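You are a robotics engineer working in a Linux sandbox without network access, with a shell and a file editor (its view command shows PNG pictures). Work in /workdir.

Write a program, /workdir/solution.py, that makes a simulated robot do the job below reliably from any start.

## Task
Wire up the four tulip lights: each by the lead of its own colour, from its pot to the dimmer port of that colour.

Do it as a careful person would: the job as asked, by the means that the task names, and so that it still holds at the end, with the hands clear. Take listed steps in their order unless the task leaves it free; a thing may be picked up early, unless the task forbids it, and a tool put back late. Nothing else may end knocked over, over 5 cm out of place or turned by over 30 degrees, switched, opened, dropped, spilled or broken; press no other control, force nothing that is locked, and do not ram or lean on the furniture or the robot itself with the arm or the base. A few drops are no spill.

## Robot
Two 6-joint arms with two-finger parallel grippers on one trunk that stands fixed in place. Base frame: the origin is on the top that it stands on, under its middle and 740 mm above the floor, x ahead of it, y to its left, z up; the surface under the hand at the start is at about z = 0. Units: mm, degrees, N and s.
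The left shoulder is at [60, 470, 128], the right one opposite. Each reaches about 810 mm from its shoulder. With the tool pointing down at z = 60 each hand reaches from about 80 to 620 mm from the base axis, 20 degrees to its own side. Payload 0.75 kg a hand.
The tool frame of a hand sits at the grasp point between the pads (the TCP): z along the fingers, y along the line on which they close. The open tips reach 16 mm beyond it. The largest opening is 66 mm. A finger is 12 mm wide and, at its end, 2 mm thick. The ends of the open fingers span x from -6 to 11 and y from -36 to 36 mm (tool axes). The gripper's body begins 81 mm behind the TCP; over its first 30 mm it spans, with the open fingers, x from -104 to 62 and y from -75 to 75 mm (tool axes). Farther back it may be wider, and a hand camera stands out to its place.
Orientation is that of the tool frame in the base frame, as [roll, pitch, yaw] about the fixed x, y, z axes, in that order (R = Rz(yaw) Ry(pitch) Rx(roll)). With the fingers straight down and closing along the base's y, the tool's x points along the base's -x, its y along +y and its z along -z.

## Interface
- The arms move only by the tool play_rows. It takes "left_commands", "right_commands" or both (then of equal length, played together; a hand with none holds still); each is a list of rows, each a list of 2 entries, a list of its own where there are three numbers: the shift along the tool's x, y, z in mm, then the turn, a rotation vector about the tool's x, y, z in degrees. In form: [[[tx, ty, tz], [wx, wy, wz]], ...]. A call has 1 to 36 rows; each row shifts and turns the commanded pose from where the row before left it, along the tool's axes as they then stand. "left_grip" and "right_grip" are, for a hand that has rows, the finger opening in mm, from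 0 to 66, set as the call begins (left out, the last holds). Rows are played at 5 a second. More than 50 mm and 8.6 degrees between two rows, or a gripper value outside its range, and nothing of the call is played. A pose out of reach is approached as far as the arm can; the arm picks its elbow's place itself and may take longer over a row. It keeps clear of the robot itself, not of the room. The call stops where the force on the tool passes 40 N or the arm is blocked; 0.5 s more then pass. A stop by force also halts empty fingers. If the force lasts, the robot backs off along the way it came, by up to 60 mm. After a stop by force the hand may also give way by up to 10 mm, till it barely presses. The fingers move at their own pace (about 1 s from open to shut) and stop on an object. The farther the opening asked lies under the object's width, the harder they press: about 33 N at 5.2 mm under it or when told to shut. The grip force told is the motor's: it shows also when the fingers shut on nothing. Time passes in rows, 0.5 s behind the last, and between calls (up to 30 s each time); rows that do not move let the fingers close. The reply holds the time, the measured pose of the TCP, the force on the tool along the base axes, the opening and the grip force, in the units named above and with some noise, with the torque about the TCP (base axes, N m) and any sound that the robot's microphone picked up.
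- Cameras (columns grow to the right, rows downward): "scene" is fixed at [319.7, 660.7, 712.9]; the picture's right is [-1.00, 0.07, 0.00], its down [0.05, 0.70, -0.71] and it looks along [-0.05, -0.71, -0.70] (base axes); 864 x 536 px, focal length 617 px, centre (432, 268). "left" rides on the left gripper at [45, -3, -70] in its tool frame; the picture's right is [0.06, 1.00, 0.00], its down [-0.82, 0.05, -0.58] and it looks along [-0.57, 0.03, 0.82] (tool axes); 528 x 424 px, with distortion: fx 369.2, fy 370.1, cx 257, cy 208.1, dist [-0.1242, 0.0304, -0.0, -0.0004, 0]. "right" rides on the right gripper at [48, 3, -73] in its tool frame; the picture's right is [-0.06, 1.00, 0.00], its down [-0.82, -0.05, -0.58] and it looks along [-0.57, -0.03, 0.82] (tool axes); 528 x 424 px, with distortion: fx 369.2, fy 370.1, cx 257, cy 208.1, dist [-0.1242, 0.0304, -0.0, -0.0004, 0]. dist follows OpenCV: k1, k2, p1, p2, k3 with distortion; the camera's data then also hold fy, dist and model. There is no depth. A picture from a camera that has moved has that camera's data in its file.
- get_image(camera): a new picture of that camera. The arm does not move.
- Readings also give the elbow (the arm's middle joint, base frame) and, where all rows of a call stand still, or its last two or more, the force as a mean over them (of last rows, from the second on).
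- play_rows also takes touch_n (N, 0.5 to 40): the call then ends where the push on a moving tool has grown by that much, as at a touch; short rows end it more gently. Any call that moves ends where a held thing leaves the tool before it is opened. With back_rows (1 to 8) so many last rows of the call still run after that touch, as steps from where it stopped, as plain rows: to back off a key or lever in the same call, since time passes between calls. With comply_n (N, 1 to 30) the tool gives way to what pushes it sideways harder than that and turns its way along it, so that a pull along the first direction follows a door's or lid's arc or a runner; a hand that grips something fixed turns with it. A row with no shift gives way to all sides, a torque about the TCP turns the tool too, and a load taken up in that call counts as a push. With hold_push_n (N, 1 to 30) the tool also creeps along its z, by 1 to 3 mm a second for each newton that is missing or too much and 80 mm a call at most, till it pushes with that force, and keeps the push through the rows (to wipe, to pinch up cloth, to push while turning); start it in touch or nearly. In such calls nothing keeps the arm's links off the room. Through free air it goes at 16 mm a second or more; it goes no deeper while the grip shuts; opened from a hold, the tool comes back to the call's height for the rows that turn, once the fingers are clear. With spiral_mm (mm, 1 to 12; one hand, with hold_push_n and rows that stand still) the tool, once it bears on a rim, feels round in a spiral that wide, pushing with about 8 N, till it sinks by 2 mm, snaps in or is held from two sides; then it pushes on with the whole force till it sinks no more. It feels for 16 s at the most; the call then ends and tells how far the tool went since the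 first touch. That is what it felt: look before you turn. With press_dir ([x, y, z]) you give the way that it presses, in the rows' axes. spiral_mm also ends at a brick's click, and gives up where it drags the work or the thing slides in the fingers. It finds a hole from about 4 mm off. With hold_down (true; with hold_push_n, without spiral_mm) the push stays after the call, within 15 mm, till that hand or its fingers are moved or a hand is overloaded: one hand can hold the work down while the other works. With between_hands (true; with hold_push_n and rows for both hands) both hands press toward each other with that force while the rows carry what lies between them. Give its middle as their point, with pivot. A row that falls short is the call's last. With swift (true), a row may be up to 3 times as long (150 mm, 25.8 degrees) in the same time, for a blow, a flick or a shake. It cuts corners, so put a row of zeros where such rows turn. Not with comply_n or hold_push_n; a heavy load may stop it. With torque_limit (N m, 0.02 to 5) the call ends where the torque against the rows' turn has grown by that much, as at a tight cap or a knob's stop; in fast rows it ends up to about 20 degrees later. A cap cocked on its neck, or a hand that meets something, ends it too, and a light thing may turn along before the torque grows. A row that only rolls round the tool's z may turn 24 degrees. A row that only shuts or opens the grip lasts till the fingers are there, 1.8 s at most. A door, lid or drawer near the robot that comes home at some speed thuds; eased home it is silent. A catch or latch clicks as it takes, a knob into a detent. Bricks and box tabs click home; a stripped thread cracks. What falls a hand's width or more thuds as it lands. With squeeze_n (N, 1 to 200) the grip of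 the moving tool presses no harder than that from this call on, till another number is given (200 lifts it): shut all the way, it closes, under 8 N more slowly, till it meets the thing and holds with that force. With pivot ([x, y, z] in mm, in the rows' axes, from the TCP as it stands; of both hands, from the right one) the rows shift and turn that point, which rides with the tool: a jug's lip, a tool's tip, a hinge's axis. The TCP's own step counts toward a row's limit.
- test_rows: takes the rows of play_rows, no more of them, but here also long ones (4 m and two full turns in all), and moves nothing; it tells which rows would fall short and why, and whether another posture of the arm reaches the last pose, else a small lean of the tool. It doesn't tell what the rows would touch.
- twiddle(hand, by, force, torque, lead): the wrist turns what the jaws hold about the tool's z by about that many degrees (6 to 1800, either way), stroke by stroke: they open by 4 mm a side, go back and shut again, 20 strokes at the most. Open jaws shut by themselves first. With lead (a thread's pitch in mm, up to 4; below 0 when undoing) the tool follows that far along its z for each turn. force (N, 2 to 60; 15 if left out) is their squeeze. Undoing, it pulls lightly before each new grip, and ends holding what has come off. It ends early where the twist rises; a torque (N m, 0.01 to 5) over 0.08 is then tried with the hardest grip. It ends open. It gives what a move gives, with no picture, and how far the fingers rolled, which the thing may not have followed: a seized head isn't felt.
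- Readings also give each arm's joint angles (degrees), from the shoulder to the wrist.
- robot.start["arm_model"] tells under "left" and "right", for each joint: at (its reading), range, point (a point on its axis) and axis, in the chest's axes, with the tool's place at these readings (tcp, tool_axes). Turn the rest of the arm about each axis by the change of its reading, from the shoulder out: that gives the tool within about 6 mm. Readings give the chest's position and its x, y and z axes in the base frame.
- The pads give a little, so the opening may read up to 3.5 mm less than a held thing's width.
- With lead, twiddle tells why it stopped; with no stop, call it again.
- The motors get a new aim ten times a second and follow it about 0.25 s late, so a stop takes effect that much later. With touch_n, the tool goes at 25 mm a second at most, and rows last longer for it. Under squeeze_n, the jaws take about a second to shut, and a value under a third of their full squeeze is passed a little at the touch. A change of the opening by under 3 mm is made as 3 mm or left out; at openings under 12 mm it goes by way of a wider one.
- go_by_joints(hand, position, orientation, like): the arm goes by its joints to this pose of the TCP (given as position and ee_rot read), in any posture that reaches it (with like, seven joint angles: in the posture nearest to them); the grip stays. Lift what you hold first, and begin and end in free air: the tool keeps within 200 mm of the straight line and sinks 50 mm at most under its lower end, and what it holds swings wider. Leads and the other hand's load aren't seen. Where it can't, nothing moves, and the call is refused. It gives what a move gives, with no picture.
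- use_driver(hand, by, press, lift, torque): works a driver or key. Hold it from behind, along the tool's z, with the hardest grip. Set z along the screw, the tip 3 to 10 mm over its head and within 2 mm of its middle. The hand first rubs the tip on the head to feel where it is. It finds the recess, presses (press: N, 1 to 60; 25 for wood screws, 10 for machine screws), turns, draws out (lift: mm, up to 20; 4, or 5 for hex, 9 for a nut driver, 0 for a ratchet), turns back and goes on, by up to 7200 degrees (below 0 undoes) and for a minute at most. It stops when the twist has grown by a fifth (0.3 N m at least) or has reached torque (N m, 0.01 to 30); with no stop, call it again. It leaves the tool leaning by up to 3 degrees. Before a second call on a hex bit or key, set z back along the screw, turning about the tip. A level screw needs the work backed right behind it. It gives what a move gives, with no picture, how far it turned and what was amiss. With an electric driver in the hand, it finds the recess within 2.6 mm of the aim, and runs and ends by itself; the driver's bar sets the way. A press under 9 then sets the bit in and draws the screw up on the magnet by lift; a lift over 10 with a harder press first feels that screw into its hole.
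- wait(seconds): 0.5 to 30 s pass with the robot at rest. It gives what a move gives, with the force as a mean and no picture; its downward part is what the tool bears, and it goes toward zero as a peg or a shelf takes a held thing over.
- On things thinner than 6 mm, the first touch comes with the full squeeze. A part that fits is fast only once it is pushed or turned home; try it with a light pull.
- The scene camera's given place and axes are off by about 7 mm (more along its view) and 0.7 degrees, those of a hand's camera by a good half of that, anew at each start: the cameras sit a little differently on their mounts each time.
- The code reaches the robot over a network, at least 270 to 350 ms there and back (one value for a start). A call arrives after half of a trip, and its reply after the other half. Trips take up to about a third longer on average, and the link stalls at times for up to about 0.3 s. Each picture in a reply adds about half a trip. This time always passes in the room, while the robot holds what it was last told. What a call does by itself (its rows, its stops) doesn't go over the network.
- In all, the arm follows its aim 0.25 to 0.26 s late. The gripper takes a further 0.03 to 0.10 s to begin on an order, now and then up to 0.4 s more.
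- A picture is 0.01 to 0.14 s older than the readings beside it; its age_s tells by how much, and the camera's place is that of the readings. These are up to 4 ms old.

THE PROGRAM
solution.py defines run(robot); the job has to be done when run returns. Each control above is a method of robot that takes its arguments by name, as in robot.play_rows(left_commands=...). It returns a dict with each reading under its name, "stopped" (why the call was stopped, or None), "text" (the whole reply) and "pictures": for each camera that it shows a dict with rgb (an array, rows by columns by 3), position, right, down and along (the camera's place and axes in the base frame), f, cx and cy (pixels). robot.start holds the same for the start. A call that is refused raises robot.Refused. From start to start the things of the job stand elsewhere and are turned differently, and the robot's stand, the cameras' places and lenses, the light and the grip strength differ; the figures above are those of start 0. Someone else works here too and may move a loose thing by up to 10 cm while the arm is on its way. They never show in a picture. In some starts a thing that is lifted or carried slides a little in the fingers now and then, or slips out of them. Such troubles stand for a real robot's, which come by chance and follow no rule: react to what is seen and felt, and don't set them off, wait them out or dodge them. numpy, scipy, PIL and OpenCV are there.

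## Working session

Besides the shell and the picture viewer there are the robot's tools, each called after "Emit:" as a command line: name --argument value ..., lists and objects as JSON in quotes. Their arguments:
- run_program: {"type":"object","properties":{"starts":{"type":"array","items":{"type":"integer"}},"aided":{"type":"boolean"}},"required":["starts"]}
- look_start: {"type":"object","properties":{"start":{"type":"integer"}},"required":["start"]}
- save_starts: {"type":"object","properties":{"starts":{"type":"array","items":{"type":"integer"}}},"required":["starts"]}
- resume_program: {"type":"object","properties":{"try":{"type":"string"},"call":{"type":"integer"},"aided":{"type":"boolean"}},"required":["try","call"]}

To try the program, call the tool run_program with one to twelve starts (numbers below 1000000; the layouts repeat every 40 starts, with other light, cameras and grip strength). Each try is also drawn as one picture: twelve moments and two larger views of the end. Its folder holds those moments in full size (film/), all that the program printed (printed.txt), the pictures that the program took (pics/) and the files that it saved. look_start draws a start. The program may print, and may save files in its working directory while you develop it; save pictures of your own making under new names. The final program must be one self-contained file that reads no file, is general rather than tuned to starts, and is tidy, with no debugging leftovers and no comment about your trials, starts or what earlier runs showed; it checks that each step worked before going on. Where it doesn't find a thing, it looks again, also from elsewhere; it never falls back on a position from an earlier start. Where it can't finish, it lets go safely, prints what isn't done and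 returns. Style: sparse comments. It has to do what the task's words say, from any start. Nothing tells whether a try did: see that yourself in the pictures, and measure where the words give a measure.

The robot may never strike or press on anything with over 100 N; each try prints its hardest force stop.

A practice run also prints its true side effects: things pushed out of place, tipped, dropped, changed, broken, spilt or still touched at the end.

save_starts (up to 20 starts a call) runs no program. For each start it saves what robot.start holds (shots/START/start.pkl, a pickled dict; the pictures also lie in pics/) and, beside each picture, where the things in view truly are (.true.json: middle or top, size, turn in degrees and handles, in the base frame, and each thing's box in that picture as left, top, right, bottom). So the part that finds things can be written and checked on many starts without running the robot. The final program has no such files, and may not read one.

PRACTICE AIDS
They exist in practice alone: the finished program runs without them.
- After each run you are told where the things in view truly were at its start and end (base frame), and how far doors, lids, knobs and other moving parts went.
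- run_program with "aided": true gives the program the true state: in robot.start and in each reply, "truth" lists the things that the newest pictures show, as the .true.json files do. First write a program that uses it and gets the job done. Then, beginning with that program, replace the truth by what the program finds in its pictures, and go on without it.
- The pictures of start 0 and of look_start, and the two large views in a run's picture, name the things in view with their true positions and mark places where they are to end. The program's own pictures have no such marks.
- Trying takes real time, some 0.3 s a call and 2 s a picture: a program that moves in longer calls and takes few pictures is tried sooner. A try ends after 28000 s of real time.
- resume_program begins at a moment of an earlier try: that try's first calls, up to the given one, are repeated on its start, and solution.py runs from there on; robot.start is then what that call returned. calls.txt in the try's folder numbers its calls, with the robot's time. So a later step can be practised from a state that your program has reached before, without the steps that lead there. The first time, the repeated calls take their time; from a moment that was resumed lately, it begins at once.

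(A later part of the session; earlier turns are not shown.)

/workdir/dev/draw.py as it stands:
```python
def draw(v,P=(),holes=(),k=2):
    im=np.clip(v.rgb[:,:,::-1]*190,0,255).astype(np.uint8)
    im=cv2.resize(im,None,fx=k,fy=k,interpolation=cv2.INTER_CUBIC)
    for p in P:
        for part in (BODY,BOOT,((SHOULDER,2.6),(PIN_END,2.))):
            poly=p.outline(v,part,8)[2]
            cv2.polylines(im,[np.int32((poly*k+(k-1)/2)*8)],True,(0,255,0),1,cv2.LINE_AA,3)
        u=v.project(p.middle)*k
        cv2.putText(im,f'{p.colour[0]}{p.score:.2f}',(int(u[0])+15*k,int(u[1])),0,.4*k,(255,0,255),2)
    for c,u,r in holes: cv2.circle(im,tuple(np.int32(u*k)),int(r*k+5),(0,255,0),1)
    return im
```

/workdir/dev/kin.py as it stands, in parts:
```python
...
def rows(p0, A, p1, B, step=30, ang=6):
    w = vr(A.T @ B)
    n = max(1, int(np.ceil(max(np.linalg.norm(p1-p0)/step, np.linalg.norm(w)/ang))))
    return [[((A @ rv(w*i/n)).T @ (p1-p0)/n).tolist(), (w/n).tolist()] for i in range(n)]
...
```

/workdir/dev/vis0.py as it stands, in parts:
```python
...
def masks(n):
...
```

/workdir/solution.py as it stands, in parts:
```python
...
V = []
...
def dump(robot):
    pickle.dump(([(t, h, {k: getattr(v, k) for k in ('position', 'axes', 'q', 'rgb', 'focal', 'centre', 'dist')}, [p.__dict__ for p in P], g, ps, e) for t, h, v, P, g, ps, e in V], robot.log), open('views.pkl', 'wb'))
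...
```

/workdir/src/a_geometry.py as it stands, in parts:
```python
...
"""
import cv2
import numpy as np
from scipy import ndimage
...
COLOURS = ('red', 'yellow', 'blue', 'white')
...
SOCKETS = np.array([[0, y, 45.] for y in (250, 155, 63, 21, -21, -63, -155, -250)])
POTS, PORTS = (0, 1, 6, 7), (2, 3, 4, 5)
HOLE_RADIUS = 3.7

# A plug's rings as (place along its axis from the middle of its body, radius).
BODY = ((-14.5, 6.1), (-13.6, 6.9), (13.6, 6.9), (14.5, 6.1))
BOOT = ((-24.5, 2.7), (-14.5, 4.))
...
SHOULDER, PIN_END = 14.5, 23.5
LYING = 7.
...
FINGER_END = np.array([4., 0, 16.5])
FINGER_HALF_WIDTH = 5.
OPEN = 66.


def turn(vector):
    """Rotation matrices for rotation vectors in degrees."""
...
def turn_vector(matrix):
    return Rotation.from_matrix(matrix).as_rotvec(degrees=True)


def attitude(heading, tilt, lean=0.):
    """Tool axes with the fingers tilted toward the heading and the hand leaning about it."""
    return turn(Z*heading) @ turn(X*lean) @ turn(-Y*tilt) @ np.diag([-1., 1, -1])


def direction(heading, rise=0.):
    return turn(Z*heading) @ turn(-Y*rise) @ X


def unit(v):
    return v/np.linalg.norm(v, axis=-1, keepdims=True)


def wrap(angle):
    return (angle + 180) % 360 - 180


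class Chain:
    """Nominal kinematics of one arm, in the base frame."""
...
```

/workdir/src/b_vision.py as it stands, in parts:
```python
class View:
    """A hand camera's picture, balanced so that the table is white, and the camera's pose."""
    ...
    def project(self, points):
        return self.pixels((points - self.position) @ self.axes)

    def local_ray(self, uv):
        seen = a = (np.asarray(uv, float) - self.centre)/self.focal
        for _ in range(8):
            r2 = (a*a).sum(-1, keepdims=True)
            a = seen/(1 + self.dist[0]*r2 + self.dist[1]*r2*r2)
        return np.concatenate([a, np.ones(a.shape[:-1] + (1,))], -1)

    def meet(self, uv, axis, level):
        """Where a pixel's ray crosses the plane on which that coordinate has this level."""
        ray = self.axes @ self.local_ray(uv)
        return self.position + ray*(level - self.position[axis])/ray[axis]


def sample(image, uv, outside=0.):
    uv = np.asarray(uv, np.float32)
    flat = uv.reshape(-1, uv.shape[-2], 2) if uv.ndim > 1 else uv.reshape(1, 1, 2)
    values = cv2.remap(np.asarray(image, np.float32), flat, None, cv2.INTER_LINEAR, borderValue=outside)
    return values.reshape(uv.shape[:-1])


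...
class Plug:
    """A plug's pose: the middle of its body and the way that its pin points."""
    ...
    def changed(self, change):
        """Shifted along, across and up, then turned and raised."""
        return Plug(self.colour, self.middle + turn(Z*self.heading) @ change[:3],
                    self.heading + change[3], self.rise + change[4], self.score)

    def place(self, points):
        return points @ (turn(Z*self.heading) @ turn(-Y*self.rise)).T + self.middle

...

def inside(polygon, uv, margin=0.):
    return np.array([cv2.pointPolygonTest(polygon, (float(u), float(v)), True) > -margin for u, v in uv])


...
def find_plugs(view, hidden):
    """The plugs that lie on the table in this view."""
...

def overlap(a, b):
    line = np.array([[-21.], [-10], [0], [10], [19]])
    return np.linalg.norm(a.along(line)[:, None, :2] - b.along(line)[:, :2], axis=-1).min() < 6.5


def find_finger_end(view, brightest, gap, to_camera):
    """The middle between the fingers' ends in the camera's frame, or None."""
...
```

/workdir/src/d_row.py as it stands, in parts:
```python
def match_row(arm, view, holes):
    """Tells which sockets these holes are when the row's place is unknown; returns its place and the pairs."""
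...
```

View /workdir/tmp/t.png

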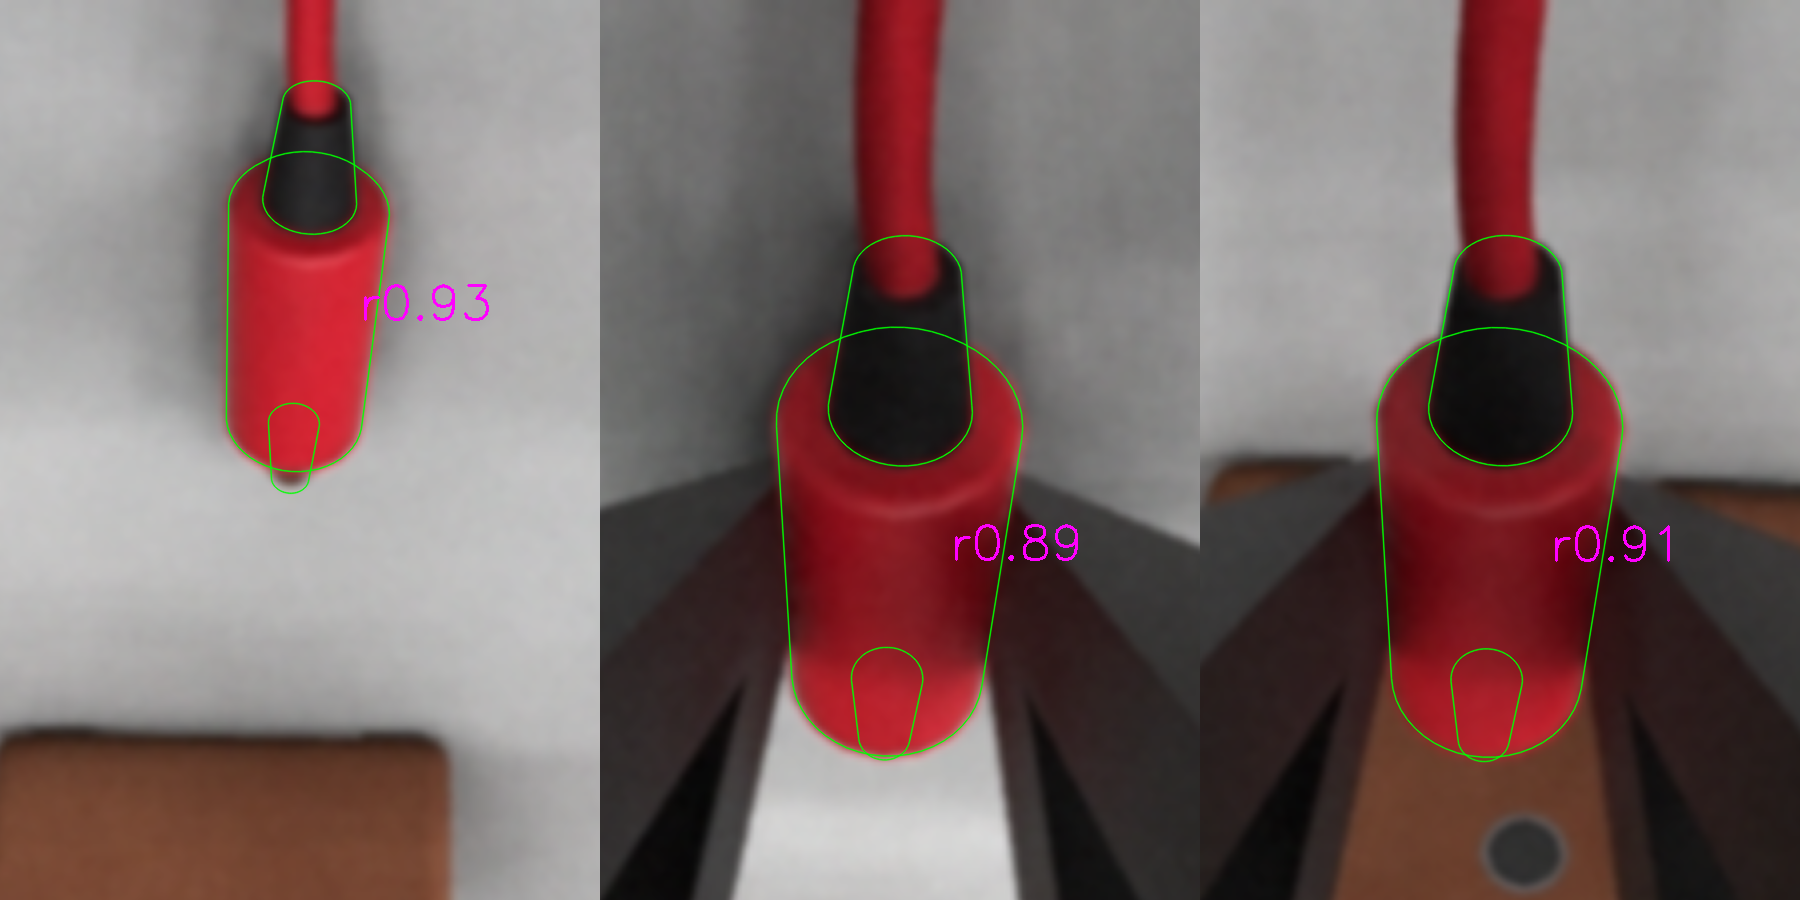

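```bash
cd /workdir; cat > src/c_arm.py <<'E'

class Stopped(Exception):
    """A step could not be planned, was cut short or did not work."""


class Arm:
    """One arm: its calibration against the row, and moves that allow for its joints' friction."""
    # Expected size of: six joint offsets, the camera's shift and turn on its mount, the row's place.
    SPREAD = np.array([.5, .4, .4, 3, 2, 3, 3, 3, 7, .35, .35, .35, 200, 200, 3])
    # N m per degree.
    STIFFNESS = np.array([3, 4.5, 5.5, 1.6, 4, 1])

    def __init__(self, robot, side):
        self.robot, self.side = robot, side
        self.sign = 1 if side == 'left' else -1
        self.chain = Chain(robot.start['arm_model'][side], np.array(robot.start['chest position']))
        position, axes = self.camera_reading(robot.start['pictures'][side])
        self.mount = self.chain.tool.T @ (position - self.chain.tcp), self.chain.tool.T @ axes
        self.errors, self.expected = np.zeros((2, 15))
        self.sightings = []
        self.finger_end = self.fingers = None
        self.q = self.aim = self.chain.at.copy()
        self.command = self.chain.tcp, self.chain.tool
        # How far each joint's aim leads it while it falls, and while it rises.
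        self.lag = np.array([[-.25, -1.2, -.6, -.3, -.3, -.3], [.25, .55, .55, .3, .3, .3]])
        self.rising = np.ones(6, bool)
        self.gap, self.force, self.heard = OPEN, np.zeros(3), ''

    @staticmethod
    def camera_reading(picture):
        axes = np.array([picture['right'], picture['down'], picture['along']]).T
        return np.array(picture['position']), Rotation.from_matrix(axes).as_matrix()

    @property
    def origin(self):
        return self.errors[12:]

    def mounted(self, errors):
        return self.mount[0] + self.mount[1] @ errors[6:9], self.mount[1] @ turn(errors[9:12])

    def camera(self, q, errors):
        p, R, _, _ = self.chain.forward(q + errors[:6])
        place, axes = self.mounted(errors)
        return p + R @ place - errors[12:], R @ axes

    @property
    def tip(self):
        """The middle between the fingers' ends, in the tool frame."""
        if self.finger_end is None:
            return FINGER_END
        place, axes = self.mounted(self.errors)
        return place + axes @ self.finger_end

    def pose(self, q=None):
        """Where the fingers' ends truly are, and the tool's axes."""
        p, R, _, _ = self.chain.forward((self.q if q is None else q) + self.errors[:6])
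        return p + R @ self.tip - self.origin, R

    def look(self):
        reply = self.robot.get_image(camera=self.side)
        self.heard += str(reply.get('heard', ''))
        picture = reply['pictures'][self.side]
        position, axes = self.camera_reading(picture)
        R = axes @ self.mount[1].T
        q = self.chain.inverse(position - R @ self.mount[0], R, self.q)
        self.q = self.q if q is None else q
        view = View(picture)
        view.q = self.q
        return self.locate(view)

    def locate(self, view):
        view.position, view.axes = self.camera(view.q, self.errors)
        return view

    def calibrate(self, view, matches):
        """Refits the arm's errors, with these (socket, pixel) pairs added to the earlier ones."""
        self.sightings += [(view.q, k, view.local_ray(uv)[:2]) for k, uv in matches]
        q, k, seen = map(np.array, zip(*self.sightings))

        def misses(x):
            errors = self.expected + x*self.SPREAD
            position, axes = self.camera(q, errors)
            local = np.einsum('nji,nj->ni', axes, SOCKETS[k] - position)
            miss = ((local[:, :2]/local[:, 2:] - seen)*view.focal/.5).ravel()
            miss = miss/(1 + (miss/4)**2)**.25
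            if self.finger_end is None:
                return np.r_[miss, x]
            place, axes = self.mounted(errors)
            return np.r_[miss, x, (place + axes @ self.finger_end - FINGER_END)/1.5]

        fit = least_squares(misses, (self.errors - self.expected)/self.SPREAD, max_nfev=40)
        self.errors = self.expected + fit.x*self.SPREAD
        self.locate(view)

    def measure_fingers(self, views):
        brightest = np.max([view.value for view in views], 0)
        self.fingers = ndimage.binary_dilation(brightest < .5, iterations=3)
        end = find_finger_end(views[0], brightest, self.gap, self.mount[1])
        if end is not None and np.linalg.norm(self.mount[0] + self.mount[1] @ end - FINGER_END) < 30:
            self.finger_end = end
        self.calibrate(views[0], [])

    def wrist(self, p, R):
        """From the shoulder to the wrist."""
        return p + self.origin - R @ self.tip - 200*R[:, 2] - self.chain.points[1]

    def posture(self, p, R, near=None):
        """Joint readings that put the fingers' ends at this pose, or None."""
        wrist = self.wrist(p, R)
        if np.linalg.norm(wrist) > 594:
            return None
        if near is None:
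            bearing = np.degrees(np.arctan2(-self.sign*wrist[1], wrist[0]))
            near = np.array([bearing, 10, 95, 0, 65, np.clip(wrap(bearing + self.sign*heading_of(R)), -170, 170)])
        q = self.chain.inverse(p + self.origin - R @ self.tip, R, near + self.errors[:6])
        return None if q is None or not self.allowed(q) else q - self.errors[:6]

    def allowed(self, q):
        """Within the joints' ranges, off the wrist's singularity, the elbow off the side wall."""
        elbow = self.chain.forward(q)[2][2]
        within = (q > self.chain.range[:, 0] + 6).all() and (q < self.chain.range[:, 1] - 6).all()
        return within and q[4] > 11 and elbow[1] > min(-488, self.origin[1] - 510)

    def line(self, q, p, R, step):
        """Postures along a straight line from posture q, or by the joints where a line won't do."""
        here, axes = self.pose(q)
        w = turn_vector(axes.T @ R)
        count = int(max(np.linalg.norm(p - here)/step, np.linalg.norm(w)/(step/4 + 1))) + 1
        path = [q]
        for t in np.arange(1, count + 1)/count:
            path.append(self.posture(here + (p - here)*t, axes @ turn(w*t), path[-1]))
            if path[-1] is None or np.abs(path[-1] - path[-2]).max() > 20:
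                goal = self.posture(p, R)
                if goal is None:
                    raise Stopped('out of reach')
                count = max(count, int(np.abs(goal - q).max()/6) + 1)
                return [q + (goal - q)*t for t in np.arange(1, count + 1)/count]
        return path[1:]

    def path(self, poses, step):
        path = [self.q]
        for p, R in poses:
            path += self.line(path[-1], np.asarray(p, float), R, step)
        return path[1:]

    def follow(self, path, **options):
        """Through these postures, each joint aimed beyond them by what its friction takes."""
        anchor, aims = self.q, []
        for q in path:
            moving = np.abs(q - anchor) > .04
            self.rising = np.where(moving, q > anchor, self.rising)
            anchor = np.where(moving, q, anchor)
            aims.append(q + self.lag[self.rising*1, range(6)])
        self.play(aims, **options)
        self.lag[self.rising*1, range(6)] += .7*np.clip(path[-1] - self.q, -1.2, 1.2)

    def move(self, *poses, step=25., **options):
        """Through these poses of the fingers' ends; returns by how much the last was missed."""
        self.follow(self.path(poses, step), **options)
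        return self.pose()[0] - poses[-1][0]

    def approach(self, p, R, way, within):
        """Comes to a pose along this way, again and again until it is met squarely."""
        for tries in range(6):
            miss = self.move((p - way, R), (p, R), step=5)
            miss = np.linalg.norm(np.cross(miss, unit(way)))
            if miss < within*(1 + tries/5):
                break
        return miss

    def rates(self):
        """Changes of the joints' aims for a mm along x, for a mm upward and for a newton along x."""
        _, _, points, axes = self.chain.forward(self.q + self.errors[:6])
        levers = np.cross(axes, self.pose()[0] + self.origin - points)
        inverse = np.linalg.inv(np.vstack([np.radians(levers.T), axes.T]))
        return inverse[:, 0], inverse[:, 2], levers[:, 0]/1000/self.STIFFNESS

    def relax(self):
        self.play([self.q + self.lag.mean(0)]*2)

    def grip(self, opening, **options):
        self.play([self.aim]*2, grip=opening, **options)

    def play(self, aims, grip=None, **options):
        rows, (here, axes) = [], self.command
        for p, R in zip(*self.chain.forward(np.array(aims))[:2]):
            w = turn_vector(axes.T @ R)
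            count = int(max(np.linalg.norm(p - here)/45, np.linalg.norm(w)/8)) + 1
            rows += [[((p - here) @ axes @ turn(w*i/count)/count).tolist(), (w/count).tolist()] for i in range(count)]
            here, axes = p, R
        if grip is not None:
            options[self.side + '_grip'] = grip
        for first in range(0, len(rows), 36):
            self.read(self.robot.play_rows(**{self.side + '_commands': rows[first:first + 36]}, **options))
        self.aim, self.command = aims[-1], (here, axes)

    def anchor(self):
        """Names the present aim in absolute terms, so that later rows count from a known pose."""
        p, R = self.command
        angles = Rotation.from_matrix(R).as_euler('xyz', degrees=True)
        self.read(self.robot.go_by_joints(hand=self.side, position=p.tolist(), orientation=angles.tolist(),
                                          like=np.insert(self.aim, 2, 0).tolist()))

    def read(self, reply):
        self.gap = reply[self.side + '_finger_gap']
        self.force = np.array(reply.get(self.side + '_mean force', reply[self.side + '_ft_force']))
        self.heard += str(reply.get('heard', ''))
        joints = np.array(reply[self.side + '_joint angles'])[Chain.JOINTS]
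        R = Rotation.from_euler('xyz', reply[self.side + '_ee_rot'], degrees=True).as_matrix()
        q = self.chain.inverse(np.array(reply[self.side + '_position']), R, joints)
        self.q = joints if q is None or np.abs(q - joints).max() > .6 else q
        if reply['stopped']:
            self.aim, self.command = self.q, self.chain.forward(self.q)[:2]
            raise Stopped(reply['stopped'])

E
python3 - <<'E'
s=open('/workdir/src/a_geometry.py').read()
s=s.replace('''def direction(heading''','''def heading_of(axes):
    return np.degrees(np.arctan2(-axes[0, 1], axes[1, 1]))


def direction(heading''')
open('/workdir/src/a_geometry.py','w').write(s)
s=open('/workdir/src/d_row.py').read()
s+='''

def row_shape():
    """Balls, as (x, y, z, radius), that cover what a hand could meet on the row."""
    balls = [(45, 0, 82, 18)]
    for y, half, top in [(0, 94, 78)] + [(SOCKETS[k, 1], 34, 70) for k in POTS]:
        for across in np.linspace(y - half, y + half, half//4 + 1):
            balls += [(0, across, z, 0) for z in np.linspace(0, top, 10)]
            balls += [(x, across, top, 0) for x in range(12, 70, 12)]
    for y in SOCKETS[POTS, 1]:
        balls += [(34 + (z - 70)*.2, y, z, 5) for z in range(70, 220, 8)]
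        balls += [(40, y + s*(8 + (z - 80)*.25), z, 14) for z in range(80, 165, 12) for s in (-1, 1)]
        balls.append((FLOWER[0], y, FLOWER[2], 35))
    return np.array(balls, float)


def clearance(balls, p, R, gap):
    """The least distance between these balls and a hand with its fingers' ends at this pose."""
    boxes = [(0, -(a + b)/2, 5 + .17*b, gap/2 + 3 + .4*b, (b - a)/2) for a, b in zip(SLICES, SLICES[1:])]
    x, z, *half = np.array(boxes + HAND).T
    balls = balls[np.linalg.norm(balls[:, :3] - p, axis=1) < 300]
    outside = np.abs(((balls[:, :3] - p) @ R)[:, None] - np.c_[x, 0*x, z]) - np.array(half).T
    return (np.linalg.norm(np.maximum(outside, 0), axis=-1) - balls[:, 3:] + np.minimum(outside.max(-1), 0)).min(initial=99)

'''
open('/workdir/src/d_row.py','w').write(s)
s=open('/workdir/src/a_geometry.py').read()
s=s.replace("HOLE_RADIUS = 3.7\n","HOLE_RADIUS = 3.7\nFLOWER = np.array([75., 0, 240])\n")
s=s.replace("OPEN = 66.\n","""OPEN, AJAR = 66., 22.
# The hand from the fingers' ends on: tapering slices of the fingers, then boxes (x, z, half sizes).
SLICES = (0, 6, 14, 25, 40, 65, 97)
HAND = [(0, -160, 38, 75, 65), (-72, -124, 36, 22, 27), (46, -95, 16, 18, 20)]
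""")
open('/workdir/src/a_geometry.py','w').write(s)
E
cat > src/e_job.py <<'E'

class Wiring:
    """The whole job, and what is known of the sockets and the plugs."""
    PARK = np.array([320., 400, 290])
    TILTS = (30, 35, 24, 17)
    GRIP_HEIGHT = 3.5

    def __init__(self, robot):
        self.robot = robot
        self.arms = Arm(robot, 'left'), Arm(robot, 'right')
        self.active = None
        self.row = row_shape()
        self.votes = np.zeros((8, len(COLOURS)))
        self.colours = {}
        self.seen = []
        self.filled, self.home = set(), set()
        self.held = None

    # Moving about

    def obstacles(self, arm, apart=None):
        stand = [(-arm.origin[0], -arm.origin[1], z, 58 if z < 110 else 28) for z in range(0, 500, 25)]
        plugs = [(x, *SOCKETS[k, 1:], 7) for k in self.filled - {apart} for x in range(-40, 0, 6)]
        return np.vstack([self.row, stand + plugs])

    def strain(self, arm, p, R, gap, margin, apart=None):
        """How awkward a pose is; infinite where it is out of reach or too near something."""
        q = arm.posture(p, R)
        if q is None or clearance(self.obstacles(arm, apart), p, R, gap) < margin:
            return np.inf
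        return max(0, np.linalg.norm(arm.wrist(p, R)) - 560)/4 + max(0, 20 - q[4])/2

    def travel(self, arm, p, R, height=85., **options):
        """Up, across and down to a pose, as far back from the row as it takes to stay clear."""
        here, axes = arm.pose()
        balls, gap = self.obstacles(arm), max(arm.gap, options.get('grip', 0))
        margin = min(12, clearance(balls, here, axes, gap) - 3, clearance(balls, p, R, gap) - 3)
        for back in (30, 60, 100, 140, 180):
            vias = [(np.array([min(a[0], -back), a[1], max(a[2], height)]), A) for a, A in ((here, axes), (p, R))]
            try:
                path = arm.path(vias + [(p, R)], 28)
            except Stopped:
                continue
            if all(clearance(balls, *arm.pose(q), gap) > margin for q in path):
                return arm.follow(path, **options)
        raise Stopped('no clear way')

    def use(self, arm):
        """Parks the other arm."""
        other = self.active
        if other not in (None, arm):
            self.travel(other, self.PARK*[1, other.sign, 1] - other.origin, attitude(0, 0), 150, grip=OPEN)
        self.active = arm

    def look_at(self, arm, target, distance, tilt, heading=0.):
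        """A view of a place from about this distance and tilt, or None where the arm has none."""
        place, axes = arm.mounted(arm.errors)
        choices = [(attitude(heading + swing, tilt + more), distance*scale) for swing in (0, -25*arm.sign, 25*arm.sign)
                   for more in (0, -12, 12) for scale in (1, .85, 1.2)]
        for R, away in choices:
            p = target - R @ (axes @ unit(np.array([0, -.14, 1]))*away + place - arm.tip)
            if p[2] > 40 and self.strain(arm, p, R, OPEN, 15) < 8:
                self.use(arm)
                self.travel(arm, p, R, grip=OPEN)
                return arm.look()
        return None

    # Seeing

    def sight_holes(self, arm, view, within):
        pairs = {k: pair for k, pair in match_holes(view, find_holes(view), within).items() if k not in self.filled}
        for k, (colour, _) in pairs.items():
            if k in PORTS:
                self.votes[k, COLOURS.index(colour)] += 1
        if pairs:
            arm.calibrate(view, [(k, uv) for k, (_, uv) in pairs.items()])
        return pairs

    def sight_flowers(self, arm, view):
        patch = np.array([[0, y, z] for y in range(-24, 25, 4) for z in range(-20, 21, 4)]) + FLOWER
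        for k in POTS:
            uv = view.project(patch + SOCKETS[k]*Y)
            uv = uv[sample(arm.fingers, uv, 1.) < .5]
            if len(uv) > len(patch)/2:
                shares = np.array([sample(view.masks[colour], uv).mean() for colour in COLOURS])
                self.votes[k] += shares if shares[:3].max() < .2 else shares*[1, 1, 1, 0]

    def sight_plugs(self, arm, view):
        """Finds the lying plugs in a view and puts them in place of what was known there."""
        hidden = arm.fingers.astype(np.uint8)
        for k in self.filled:
            for part in BODY, BOOT:
                outline = np.int32(self.seated(k).outline(view, part, 4)[2])
                cv2.fillConvexPoly(hidden, outline, 1)
        found = [p for p in find_plugs(view, hidden > 0) if p.score > .5 and not self.within_row(p)]
        for colour in {p.colour for p in found}:
            self.seen = [p for p in self.seen
                         if p.colour != colour or sample(hidden, view.project(p.along(np.c_[[-24, 14]])), 1.).any()]
        self.seen = sorted(found, key=lambda p: -p.score) + self.seen
        return found

    def within_row(self, plug):
        return plug.middle[0] > -5 and abs(plug.middle[1]) < 290

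    def seated(self, k):
        return Plug(self.colours[k], SOCKETS[k] - X*SHOULDER, 0)

    def lying(self, colour):
        """The best guesses at the loose plugs of a colour."""
        plugs = []
        for plug in self.seen:
            if plug.colour == colour and all(np.linalg.norm(plug.middle - p.middle) > 12 for p in plugs):
                plugs.append(plug)
        return plugs[:len(self.open_sockets(colour))]

    def open_sockets(self, colour):
        return [k for k, c in self.colours.items() if c == colour and k not in self.filled]

    def forget(self, plug):
        self.seen = [p for p in self.seen if p.colour != plug.colour or np.linalg.norm(p.middle - plug.middle) > 20]

    # Getting ready

    def prepare(self):
        for arm in self.arms:
            p, R = arm.pose()
            away = [(np.array([300, p[1], p[2]]), R)] if p[0] > 305 else []
            arm.move(*away, (self.PARK*[1, arm.sign, 1], attitude(0, 0)))
            arm.anchor()
        for arm in self.arms:
            self.use(arm)
            self.get_bearings(arm)
        for distance, y in [(d, y) for d in (300, 380) for y in (200, -200, 60, -60)]:
            if self.read_colours():
                return
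            arm = self.arms[y < 0]
            view = self.look_at(arm, np.array([20, y, 100.]), distance, 30)
            if view:
                self.sight_holes(arm, view, 6)
                self.sight_flowers(arm, view)
        raise Stopped('the colours of the flowers and the ports are not clear')

    def get_bearings(self, arm):
        """Finds the row, calibrates the arm against its sockets and surveys this side of the table."""
        s = arm.sign
        arm.move((np.array([220, s*150, 260]), attitude(0, 0)))
        for x, y, tilt in ((215, 0, 5), (200, s*70, 20), (200, -s*40, 20), (170, 0, 0), (230, s*100, 0)):
            arm.move((np.array([x, y - 20, 200]), attitude(0, tilt)))
            views = [arm.look()]
            found = match_row(arm, views[0], find_holes(views[0]))
            if found:
                break
        else:
            raise Stopped('the row of sockets was not found')
        arm.errors[12:] = arm.expected[12:] = found[0]
        arm.calibrate(views[0], found[1])
        for target, distance, tilt, heading in (
                ((-90, s*70, 0), 300, 0, -s*5), ((0, s*40, 45), 200, 30, 0), ((20, s*200, 100), 330, 30, 0),
                ((-90, s*260, 0), 300, 0, -s*12), ((0, s*200, 45), 200, 28, s*8)):
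            view = self.look_at(arm, np.array(target, float), distance, tilt, heading)
            if view:
                self.sight_holes(arm, view, 18 if len(views) < 3 else 8)
                views.append(view)
        arm.measure_fingers(views)
        for view in views:
            self.sight_flowers(arm, arm.locate(view))
            self.sight_plugs(arm, view)

    def read_colours(self):
        for group in POTS, PORTS:
            votes = self.votes[list(group)]
            if len(set(votes.argmax(1))) < 4 or votes.max(1).min() < .25:
                return False
        self.colours = {k: COLOURS[i] for k, i in enumerate(self.votes.argmax(1))}
        return True

    # Planning

    def grip_pose(self, plug, tilt, forward):
        return plug.along(forward)*[1, 1, 0] + Z*self.GRIP_HEIGHT, attitude(plug.heading, tilt)

    def pick_strain(self, arm, plug, tilt, forward):
        p, R = self.grip_pose(plug, tilt, forward)
        return self.strain(arm, p, R, AJAR, 3) + self.strain(arm, p + 45*Z - 25*plug.axis, R, AJAR, 0)/4

    def best_lean(self, arm, k, tilt, forward=6.):
        """The cost and the lean at which the hand best reaches this socket."""
        options = []
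        for lean in -arm.sign*np.array([0, 10, 20, 30]):
            p = SOCKETS[k] + turn(X*lean) @ [forward - SHOULDER, 0, self.GRIP_HEIGHT - LYING]
            options.append((self.strain(arm, p, attitude(0, tilt, lean), AJAR, 1, k) + abs(lean)/5, lean))
            if options[-1][0] <= abs(lean)/5 + 2:
                break
        return min(options)

    def route(self, plug, k, arms):
        """The cheapest way for one hand to take this plug to that socket: cost, arm, tilt, forward."""
        best = (np.inf, None, 0, 0)
        for arm in arms:
            for tilt in self.TILTS:
                for forward in (6, 0):
                    cost = abs(tilt - 30)/2 + (6 - forward)
                    if cost < best[0]:
                        cost += self.pick_strain(arm, plug, tilt, forward)
                    if cost < best[0]:
                        cost += self.best_lean(arm, k, tilt, forward)[0]
                    if cost < best[0]:
                        best = (cost, arm, tilt, forward)
        return best

    def choose(self):
        for colour in ('white', 'yellow', 'red', 'blue'):
            sockets, plugs = self.open_sockets(colour), self.lying(colour)
            if sockets and plugs:
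                k = max(sockets, key=lambda k: k in POTS)
                return max(plugs, key=lambda p: p.middle[1]*SOCKETS[k, 1]), k
        return None

    # Handling

    def examine(self, arm, plug, tilt):
        """Looks at a lying plug from close by; returns it as it lies now."""
        for _ in range(3):
            target = plug.middle
            view = self.look_at(arm, target, 150, tilt, plug.heading)
            if view is None:
                break
            self.sight_holes(arm, view, 4)
            self.forget(plug)
            found = [p for p in self.sight_plugs(arm, view) if p.colour == plug.colour]
            plug = min(found, key=lambda p: np.linalg.norm(p.middle - target), default=None)
            if plug is None:
                break
            if np.linalg.norm(plug.middle - target) < 15:
                return plug
        raise Stopped('a plug is not where it was seen')

    def pick(self, arm, plug, tilt, forward):
        p, R = self.grip_pose(plug, tilt, forward)
        arm.move((p + 32*Z - 10*plug.axis, R), step=12, grip=AJAR)
        arm.approach(p + 14*Z, R, -14*Z, 1.)
        arm.move((p, R), step=4)
        arm.grip(0)
        self.forget(plug)
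        if 10 < arm.gap < 15:
            here, axes = arm.pose()
            self.held = plug.seen_from(here, axes)
            self.feel(arm)
        if self.held is None:
            raise Stopped('the plug was missed')
        arm.move((p + 40*Z - 12*plug.axis, R), step=10)

    def feel(self, arm, view=None):
        """Measures how the plug sits in the fingers; returns it in the row frame."""
        view = view or arm.look()
        here, axes = arm.pose()
        plug = find_held(view, self.held.placed(here, axes), axes)
        if arm.gap < 9 or plug.score < .45:
            self.held = None if arm.gap < 9 else self.held
            raise Stopped('the plug does not sit right in the fingers')
        self.held = plug.seen_from(here, axes)
        return plug

    def carrying_pose(self, middle, heading=0., lean=0.):
        """The pose of the fingers' ends that holds the plug level with its middle there."""
        R = attitude(heading, self.held.tilt, lean)
        return middle - R @ self.held.middle, R

    def insert(self, arm, k):
        lean = self.best_lean(arm, k, self.held.tilt)[1]
        mouth = SOCKETS[k]
        self.travel(arm, *self.carrying_pose(mouth - X*(PIN_END + 40), 0, lean), 75)
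        arm.move(self.carrying_pose(mouth - X*(PIN_END + 20), 0, lean), step=6)
        view = arm.look()
        pairs = self.sight_holes(arm, view, 4)
        if k in pairs:
            mouth = view.meet(pairs[k][1], 0, 0.)
        self.feel(arm, view)
        arm.approach(*self.carrying_pose(mouth - X*(PIN_END + 2.5), 0, lean), 15*X, .5)
        snapped = self.push(arm)
        self.filled.add(k)
        self.let_go(arm)
        self.check(arm, k, snapped)

    def push(self, arm):
        """Presses the held plug straight in, ever harder while it won't go; tells whether it snapped home."""
        start, aim, (along, up, give) = arm.pose()[0][0], arm.aim, arm.rates()
        advance = force = lift = 0.
        arm.heard = ''
        for _ in range(24):
            snapped = 'snap' in arm.heard
            arm.play([aim + along*(advance + 1.5) + give*force + up*lift]*3)
            moved = arm.pose()[0][0] - start - advance
            advance += max(moved, 0)
            if snapped or moved < .3 and np.linalg.norm(arm.force) > 36:
                break
            if moved < 1 and np.linalg.norm(arm.force) < 36:
                force += 3 if np.linalg.norm(arm.force) < 31 else 1.5
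            if force > 6 and moved < 1:
                lift += np.clip(.5*self.feel(arm).rise, -1.5, 1.5)
        arm.relax()
        return 'snap' in arm.heard

    def let_go(self, arm):
        arm.grip(AJAR)
        self.held = None
        p, R = arm.pose()
        arm.move((p - 12*R[:, 2], R), (p - 40*R[:, 2] - 12*X, R), step=8)

    def check(self, arm, k, snapped):
        view = arm.look()
        plug = fit_plug(view, self.seated(k), (4, 1, .5, 2, 2), np.zeros(view.value.shape, bool))
        if snapped:
            self.home.add(k)

    def connect(self, plug, k):
        _, arm, tilt, _ = self.route(plug, k, self.arms)
        if arm is None:
            raise Stopped('no route')
        plug = self.examine(arm, plug, tilt)
        _, arm, tilt, forward = self.route(plug, k, [arm])
        if arm is None:
            raise Stopped('no route')
        self.pick(arm, plug, tilt, forward)
        self.insert(arm, k)

    def work(self):
        self.prepare()
        for _ in range(12):
            job = self.choose()
            if job is None:
                break
            try:
                self.connect(*job)
            except Stopped as why:
                print('failed', why)
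                self.forget(job[0])
                if self.active.gap < 20:
                    self.let_go(self.active)
        self.use(None)


def run(robot):
    Wiring(robot).work()
E
python3 - <<'E'
s=open('/workdir/src/b_vision.py').read()
s=s.replace('''    def place(self, points):''','''    def seen_from(self, p, R):
        axis = self.axis @ R
        return Held(self.colour, (self.middle - p) @ R, np.degrees(np.arctan2(axis[2], -axis[0])))

    def place(self, points):''')
s=s.replace('''def inside(polygon''','''class Held(NamedTuple):
    """A plug in the fingers: its middle along the tool's axes, and the tool's tilt at which it lies level."""
    colour: str
    middle: np.ndarray
    tilt: float

    def placed(self, p, R):
        axis = R @ turn(Y*self.tilt) @ -X
        return Plug(self.colour, p + R @ self.middle, np.degrees(np.arctan2(axis[1], axis[0])),
                    np.degrees(np.arcsin(axis[2])))


def inside(polygon''')
s=s.replace('''def overlap(a, b):''','''def find_held(view, expected, axes):
    """Fits the plug between the fingers, also where it has slid or tipped in them."""
    clear = np.zeros(view.value.shape, bool)
    best = fit_plug(view, expected, (3, 3, 3, 3, 8), clear)
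    if best.score < .65:
        for along, down, tip in itertools.product((-7, 0, 7), (0, 4), (-24, -12, 0, 12, 24)):
            guess = expected.changed(np.array([along, 0, 0, 0, tip]))
            guess.middle += down*axes[:, 2]
            best = max(best, fit_plug(view, guess, (4, 3, 3, 3, 10), clear), key=lambda p: p.score)
    return fit_plug(view, best, (3, 3, 3, 3, 8), clear, 1.)


def overlap(a, b):''')
open('/workdir/src/b_vision.py','w').write(s)
s=open('/workdir/src/a_geometry.py').read()
s=s.replace("import cv2\n","import itertools\nfrom typing import NamedTuple\n\nimport cv2\n")
open('/workdir/src/a_geometry.py','w').write(s)
E
cat > dev/hooks.py <<'E'


import pickle, os, sys, traceback, time
np.set_printoptions(precision=2, suppress=True, linewidth=220)
exec(open('/workdir/dev/draw.py').read())
class Spy:
    def __init__(s, robot): s.r = robot; s.start = robot.start; s.Refused = robot.Refused; s.n = 0; s.log = []; s.truth = None; s.t = 0
    def __getattr__(s, name):
        def f(**k):
            r = getattr(s.r, name)(**k); s.n += 1
            s.log.append((name, k, {a: b for a, b in r.items() if a != 'pictures'}))
            s.truth = r.get('truth'); s.t = r.get('time_s', s.t)
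            for l in r.get('text', '').split('\n'):
                if not l.startswith(('left_', 'right_', 'chest', 'time_s', 'stops so', 'left joints', 'right joints')) and name != 'get_image': print('   >>', s.n, l)
            return r
        return f
D = type('D', (), dict(V=[], spy=None, job=None, moves=[]))
def say(*a): print(f'[{D.spy.n} {D.spy.t:.0f}s v{len(D.V) - 1}]', *a, flush=True)
def truth(colour, near):
    T = [t for t in (D.spy.truth or []) if t['name'] == colour + ' plug']
    if not T: return ''
    t = min(T, key=lambda t: np.linalg.norm(np.array(t['centre']) - near))
    return f"T{np.array(t['centre']) - near} h{t.get('yaw') + 90:.0f} r{t.get('tilt') - 90} z{t.get('foot_top_z')}"
def show(p, arm=None):
    return f'{p.colour} {p.middle} h{p.heading:.1f} r{p.rise:.1f} s{p.score:.2f} ' + (truth(p.colour, p.middle + arm.origin) if arm else '')
def wrap_method(cls, name, after=None, before=None):
    old = getattr(cls, name)
    def new(self, *a, **k):
        if before: before(self, *a, **k)
        try: r = old(self, *a, **k)
        except Stopped as e:
            if name not in ('look', 'play', 'follow'): say(name, 'STOPPED', e)
            raise
        if after: after(r, self, *a, **k)
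        return r
    setattr(cls, name, new)
def _look(v, arm):
    v.number = len(D.V); v.found = []; v.tag = sys._getframe(2).f_code.co_name
    D.V.append(dict(side=arm.side, view=v, gap=arm.gap, call=D.spy.n, truth=D.spy.truth, arm=arm, pose=arm.pose()))
    if len(D.V) > 8: flush(D.V[-9])
def flush(d):
    v = d.pop('view', None)
    if v is None: return
    cv2.imwrite(f'v{v.number:03d}_{v.tag}.jpg', draw(v, v.found, getattr(v, 'holes', ())))
    arm = d.pop('arm')
    d.update(rgb=np.clip(v.rgb*160, 0, 255).astype(np.uint8), tag=v.tag, origin=arm.origin.copy(), found=[p.__dict__ for p in v.found], **{k: getattr(v, k) for k in ('position', 'axes', 'q', 'focal', 'centre', 'dist')})
wrap_method(Arm, 'look', _look)
_fit_holes = find_holes
def find_holes(view):
    view.holes = _fit_holes(view); return view.holes
_match_holes = match_holes
def match_holes(view, holes, within):
    m = _match_holes(view, holes, within)
    if m: say('  holes', ' '.join(f'{k}:{(view.project(SOCKETS[k]) - uv).round(1)}' for k, (_, uv) in m.items()))
    return m
_find_held = find_held
def find_held(view, expected, axes):
    p = _find_held(view, expected, axes); view.found = [p]; arm = D.job.active
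    h = p.seen_from(*arm.pose())
    say('  held', h.middle, f'{h.tilt:.1f} gap {arm.gap} |', show(p, arm)); return p
def _plugs(found, job, arm, view):
    view.found = found; say('  plugs', ' | '.join(f'{p.colour[0]}{p.middle[:2].round()}{p.heading:.0f} {p.score:.2f}' for p in found))
wrap_method(Wiring, 'sight_plugs', _plugs)
wrap_method(Wiring, 'get_bearings', lambda r, j, arm: say('bearings', arm.side, arm.errors, arm.tip, arm.finger_end))
wrap_method(Wiring, 'prepare', lambda r, j: say('colours', j.colours, j.votes.round(1).tolist()))
wrap_method(Wiring, 'examine', lambda r, j, arm, *a: say('examined', show(r, arm)))
wrap_method(Wiring, 'connect', before=lambda j, plug, k: say('=== connect', show(plug), '->', k))
wrap_method(Wiring, 'pick', before=lambda j, arm, plug, *a: say('pick', arm.side, a))
wrap_method(Wiring, 'best_lean', lambda r, j, *a: sys._getframe(2).f_code.co_name == 'insert' and say('lean', r))
wrap_method(Wiring, 'push', lambda r, j, arm: say('pushed', r))
wrap_method(Wiring, 'travel')
wrap_method(Arm, 'approach', lambda r, arm, *a: say(f'  approach {r:.2f}'))
def _play(r, arm, aims, **k):
    who = sys._getframe(2).f_code.co_name
    D.moves.append((arm.side, who, D.spy.n, np.array(aims), arm.q.copy(), arm.force, arm.rising.copy()))
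    if who == 'push':
        f = sys._getframe(2).f_locals
        say(f"  push adv {f['advance']:.1f} F {f['force']} lift {f['lift']:.1f} at", arm.pose()[0], arm.force)
wrap_method(Arm, 'play', _play)
_fit_plug = fit_plug
def fit_plug(view, *a, **k):
    p = _fit_plug(view, *a, **k)
    if sys._getframe(1).f_code.co_name in ('check', 'depth'): view.found = view.found + [p]; say('check', show(p, D.job.active))
    return p
_init = Wiring.__init__
def _new(self, robot): _init(self, robot); D.job = self
Wiring.__init__ = _new
_run = run
def run(robot):
    D.spy = Spy(robot); t0 = time.time()
    try: _run(D.spy)
    finally:
        for d in D.V: flush(d)
        pickle.dump((D.V, D.spy.log, D.moves, [a.fingers for a in D.job.arms]), open('views.pkl', 'wb'))
        say('END home', sorted(D.job.home), f'real {time.time() - t0:.0f}s cpu {time.process_time():.0f}s')
E
cat > build.sh <<'E'
cat src/a_geometry.py src/b_vision.py src/c_arm.py src/d_row.py src/e_job.py $1 > solution.py
E
sh build.sh dev/hooks.py; python3 -c "
exec(open('solution.py').read())
R=attitude(10,30); p=Plug('red',[1,2,3],10,5); h=p.seen_from(np.zeros(3),R); print(h); q=h.placed(np.zeros(3),R); print(q.middle,q.heading,q.rise, h.placed(np.zeros(3),attitude(10,h.tilt)).rise)
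b=row_shape(); print(len(b))
for t in (17,24,30,35):
  for l in (0,-20): print(t,l,clearance(b,SOCKETS[0]+[-8.5,0,-3.5],attitude(0,t,l),22),clearance(b,SOCKETS[3]+[-8.5,0,-3.5],attitude(0,t,l),22))
"
```

```text
Held(colour='red', middle=array([-2.65,  1.8 , -1.93]), tilt=np.float64(24.999999999995378))
[1. 2. 3.] 9.999999999999432 5.000000000003 -1.540935782661891e-15
1045
17 0 -13.72665807178096 2.7440233764080135
17 -20 -21.353618445401935 2.752723222121407
24 0 -5.502504728528104 3.0628802579389434
24 -20 -11.494711162348835 3.1380701145064864
30 0 2.699785891691697 3.4908171852935213
30 -20 -1.0299618143581029 3.539878564220173
35 0 3.958856659183293 3.919023733896781
35 -20 3.60041965903843 3.6737349084212454
```

```bash
cd /workdir; ls; cat build.sh; wc -l src/*.py dev/*.py; cat src/a_geometry.py
```

```text
build.sh
dev
mont.py
pics
runs
shots
solution.py
src
start0
tile.py
tmp
cat src/a_geometry.py src/b_vision.py src/c_arm.py src/d_row.py src/e_job.py $1 > solution.py
  110 src/a_geometry.py
  310 src/b_vision.py
  215 src/c_arm.py
   63 src/d_row.py
  344 src/e_job.py
   94 dev/ba1.py
   61 dev/common.py
   18 dev/det1.py
   11 dev/draw.py
   79 dev/exp1.py
   57 dev/exp2.py
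   26 dev/exp3.py
   28 dev/exp4.py
   13 dev/geo.py
   18 dev/geo2.py
   33 dev/geo3.py
   95 dev/hooks.py
   24 dev/id1.py
   45 dev/kin.py
   21 dev/load.py
   21 dev/reach.py
   28 dev/rows.py
   21 dev/stiff.py
   33 dev/t_plug.py
   47 dev/vis0.py
 1815 total
"""Wires each tulip light's pot to the dimmer port of its colour.

All places are in the row frame: the base axes, with the origin on the table under the middle
of the dimmer's front. The sockets face -x. Units are mm and degrees.
"""
import itertools
from typing import NamedTuple

import cv2
import numpy as np
from scipy import ndimage
from scipy.optimize import least_squares
from scipy.spatial.transform import Rotation

COLOURS = ('red', 'yellow', 'blue', 'white')
X, Y, Z = np.eye(3)

SOCKETS = np.array([[0, y, 45.] for y in (250, 155, 63, 21, -21, -63, -155, -250)])
POTS, PORTS = (0, 1, 6, 7), (2, 3, 4, 5)
HOLE_RADIUS = 3.7
FLOWER = np.array([75., 0, 240])

# A plug's rings as (place along its axis from the middle of its body, radius).
BODY = ((-14.5, 6.1), (-13.6, 6.9), (13.6, 6.9), (14.5, 6.1))
BOOT = ((-24.5, 2.7), (-14.5, 4.))
BOOT_MIDDLE = -19.5
SHOULDER, PIN_END = 14.5, 23.5
LYING = 7.
HEADINGS = np.arange(0., 360, 10)

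# The edge that ends a finger, in the tool frame.
FINGER_END = np.array([4., 0, 16.5])
FINGER_HALF_WIDTH = 5.
OPEN, AJAR = 66., 22.
# The hand from the fingers' ends on: tapering slices of the fingers, then boxes (x, z, half sizes).
SLICES = (0, 6, 14, 25, 40, 65, 97)
HAND = [(0, -160, 38, 75, 65), (-72, -124, 36, 22, 27), (46, -95, 16, 18, 20)]


def turn(vector):
    """Rotation matrices for rotation vectors in degrees."""
    w = np.radians(np.asarray(vector, float))
    angle = np.sqrt((w*w).sum(-1))[..., None, None] + 1e-12
    k = np.zeros(w.shape + (3,))
    k[..., 0, 1], k[..., 0, 2], k[..., 1, 2] = -w[..., 2], w[..., 1], -w[..., 0]
    k = (k - np.swapaxes(k, -1, -2))/angle
    return np.eye(3) + np.sin(angle)*k + (1 - np.cos(angle))*(k @ k)


def turn_vector(matrix):
    return Rotation.from_matrix(matrix).as_rotvec(degrees=True)


def attitude(heading, tilt, lean=0.):
    """Tool axes with the fingers tilted toward the heading and the hand leaning about it."""
    return turn(Z*heading) @ turn(X*lean) @ turn(-Y*tilt) @ np.diag([-1., 1, -1])


def heading_of(axes):
    return np.degrees(np.arctan2(-axes[0, 1], axes[1, 1]))


def direction(heading, rise=0.):
    return turn(Z*heading) @ turn(-Y*rise) @ X


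def unit(v):
    return v/np.linalg.norm(v, axis=-1, keepdims=True)


def wrap(angle):
    return (angle + 180) % 360 - 180


class Chain:
    """Nominal kinematics of one arm, in the base frame."""
    JOINTS = [0, 1, 3, 4, 5, 6]

    def __init__(self, model, chest):
        self.at = np.array(model['at'])[self.JOINTS]
        self.range = np.array(model['range'])[self.JOINTS]
        self.points = np.array(model['point'])[self.JOINTS] + chest
        self.axes = unit(np.array(model['axis'])[self.JOINTS])
        self.tcp = np.array(model['tcp']) + chest
        self.tool = Rotation.from_matrix(np.array(model['tool_axes']).T).as_matrix()

    def forward(self, q):
        """Tool place and axes, then the joints' points and axes, for one or many postures."""
        steps = turn(self.axes*(q - self.at)[..., None])
        R = np.broadcast_to(np.eye(3), q.shape[:-1] + (3, 3))
        shift, points, axes = 0, [], []
        for i in range(6):
            points.append(R @ self.points[i] + shift)
            axes.append(R @ self.axes[i])
            R = R @ steps[..., i, :, :]
            shift = points[-1] - R @ self.points[i]
        return R @ self.tcp + shift, R @ self.tool, np.stack(points, -2), np.stack(axes, -2)

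    def inverse(self, p, R, q):
        """The posture near q that gives this tool pose, or None."""
        for _ in range(40):
            here, axes_here, points, axes = self.forward(q)
            miss = np.r_[(p - here)/5, turn_vector(R @ axes_here.T)]
            if np.abs(miss).max() < 1e-3:
                return q
            J = np.vstack([np.radians(np.cross(axes, here - points).T)/5, axes.T])
            step = np.linalg.solve(J.T @ J + 1e-5*np.eye(6), J.T @ miss)
            q = q + step*min(1, 20/np.abs(step).max())
        return None
```

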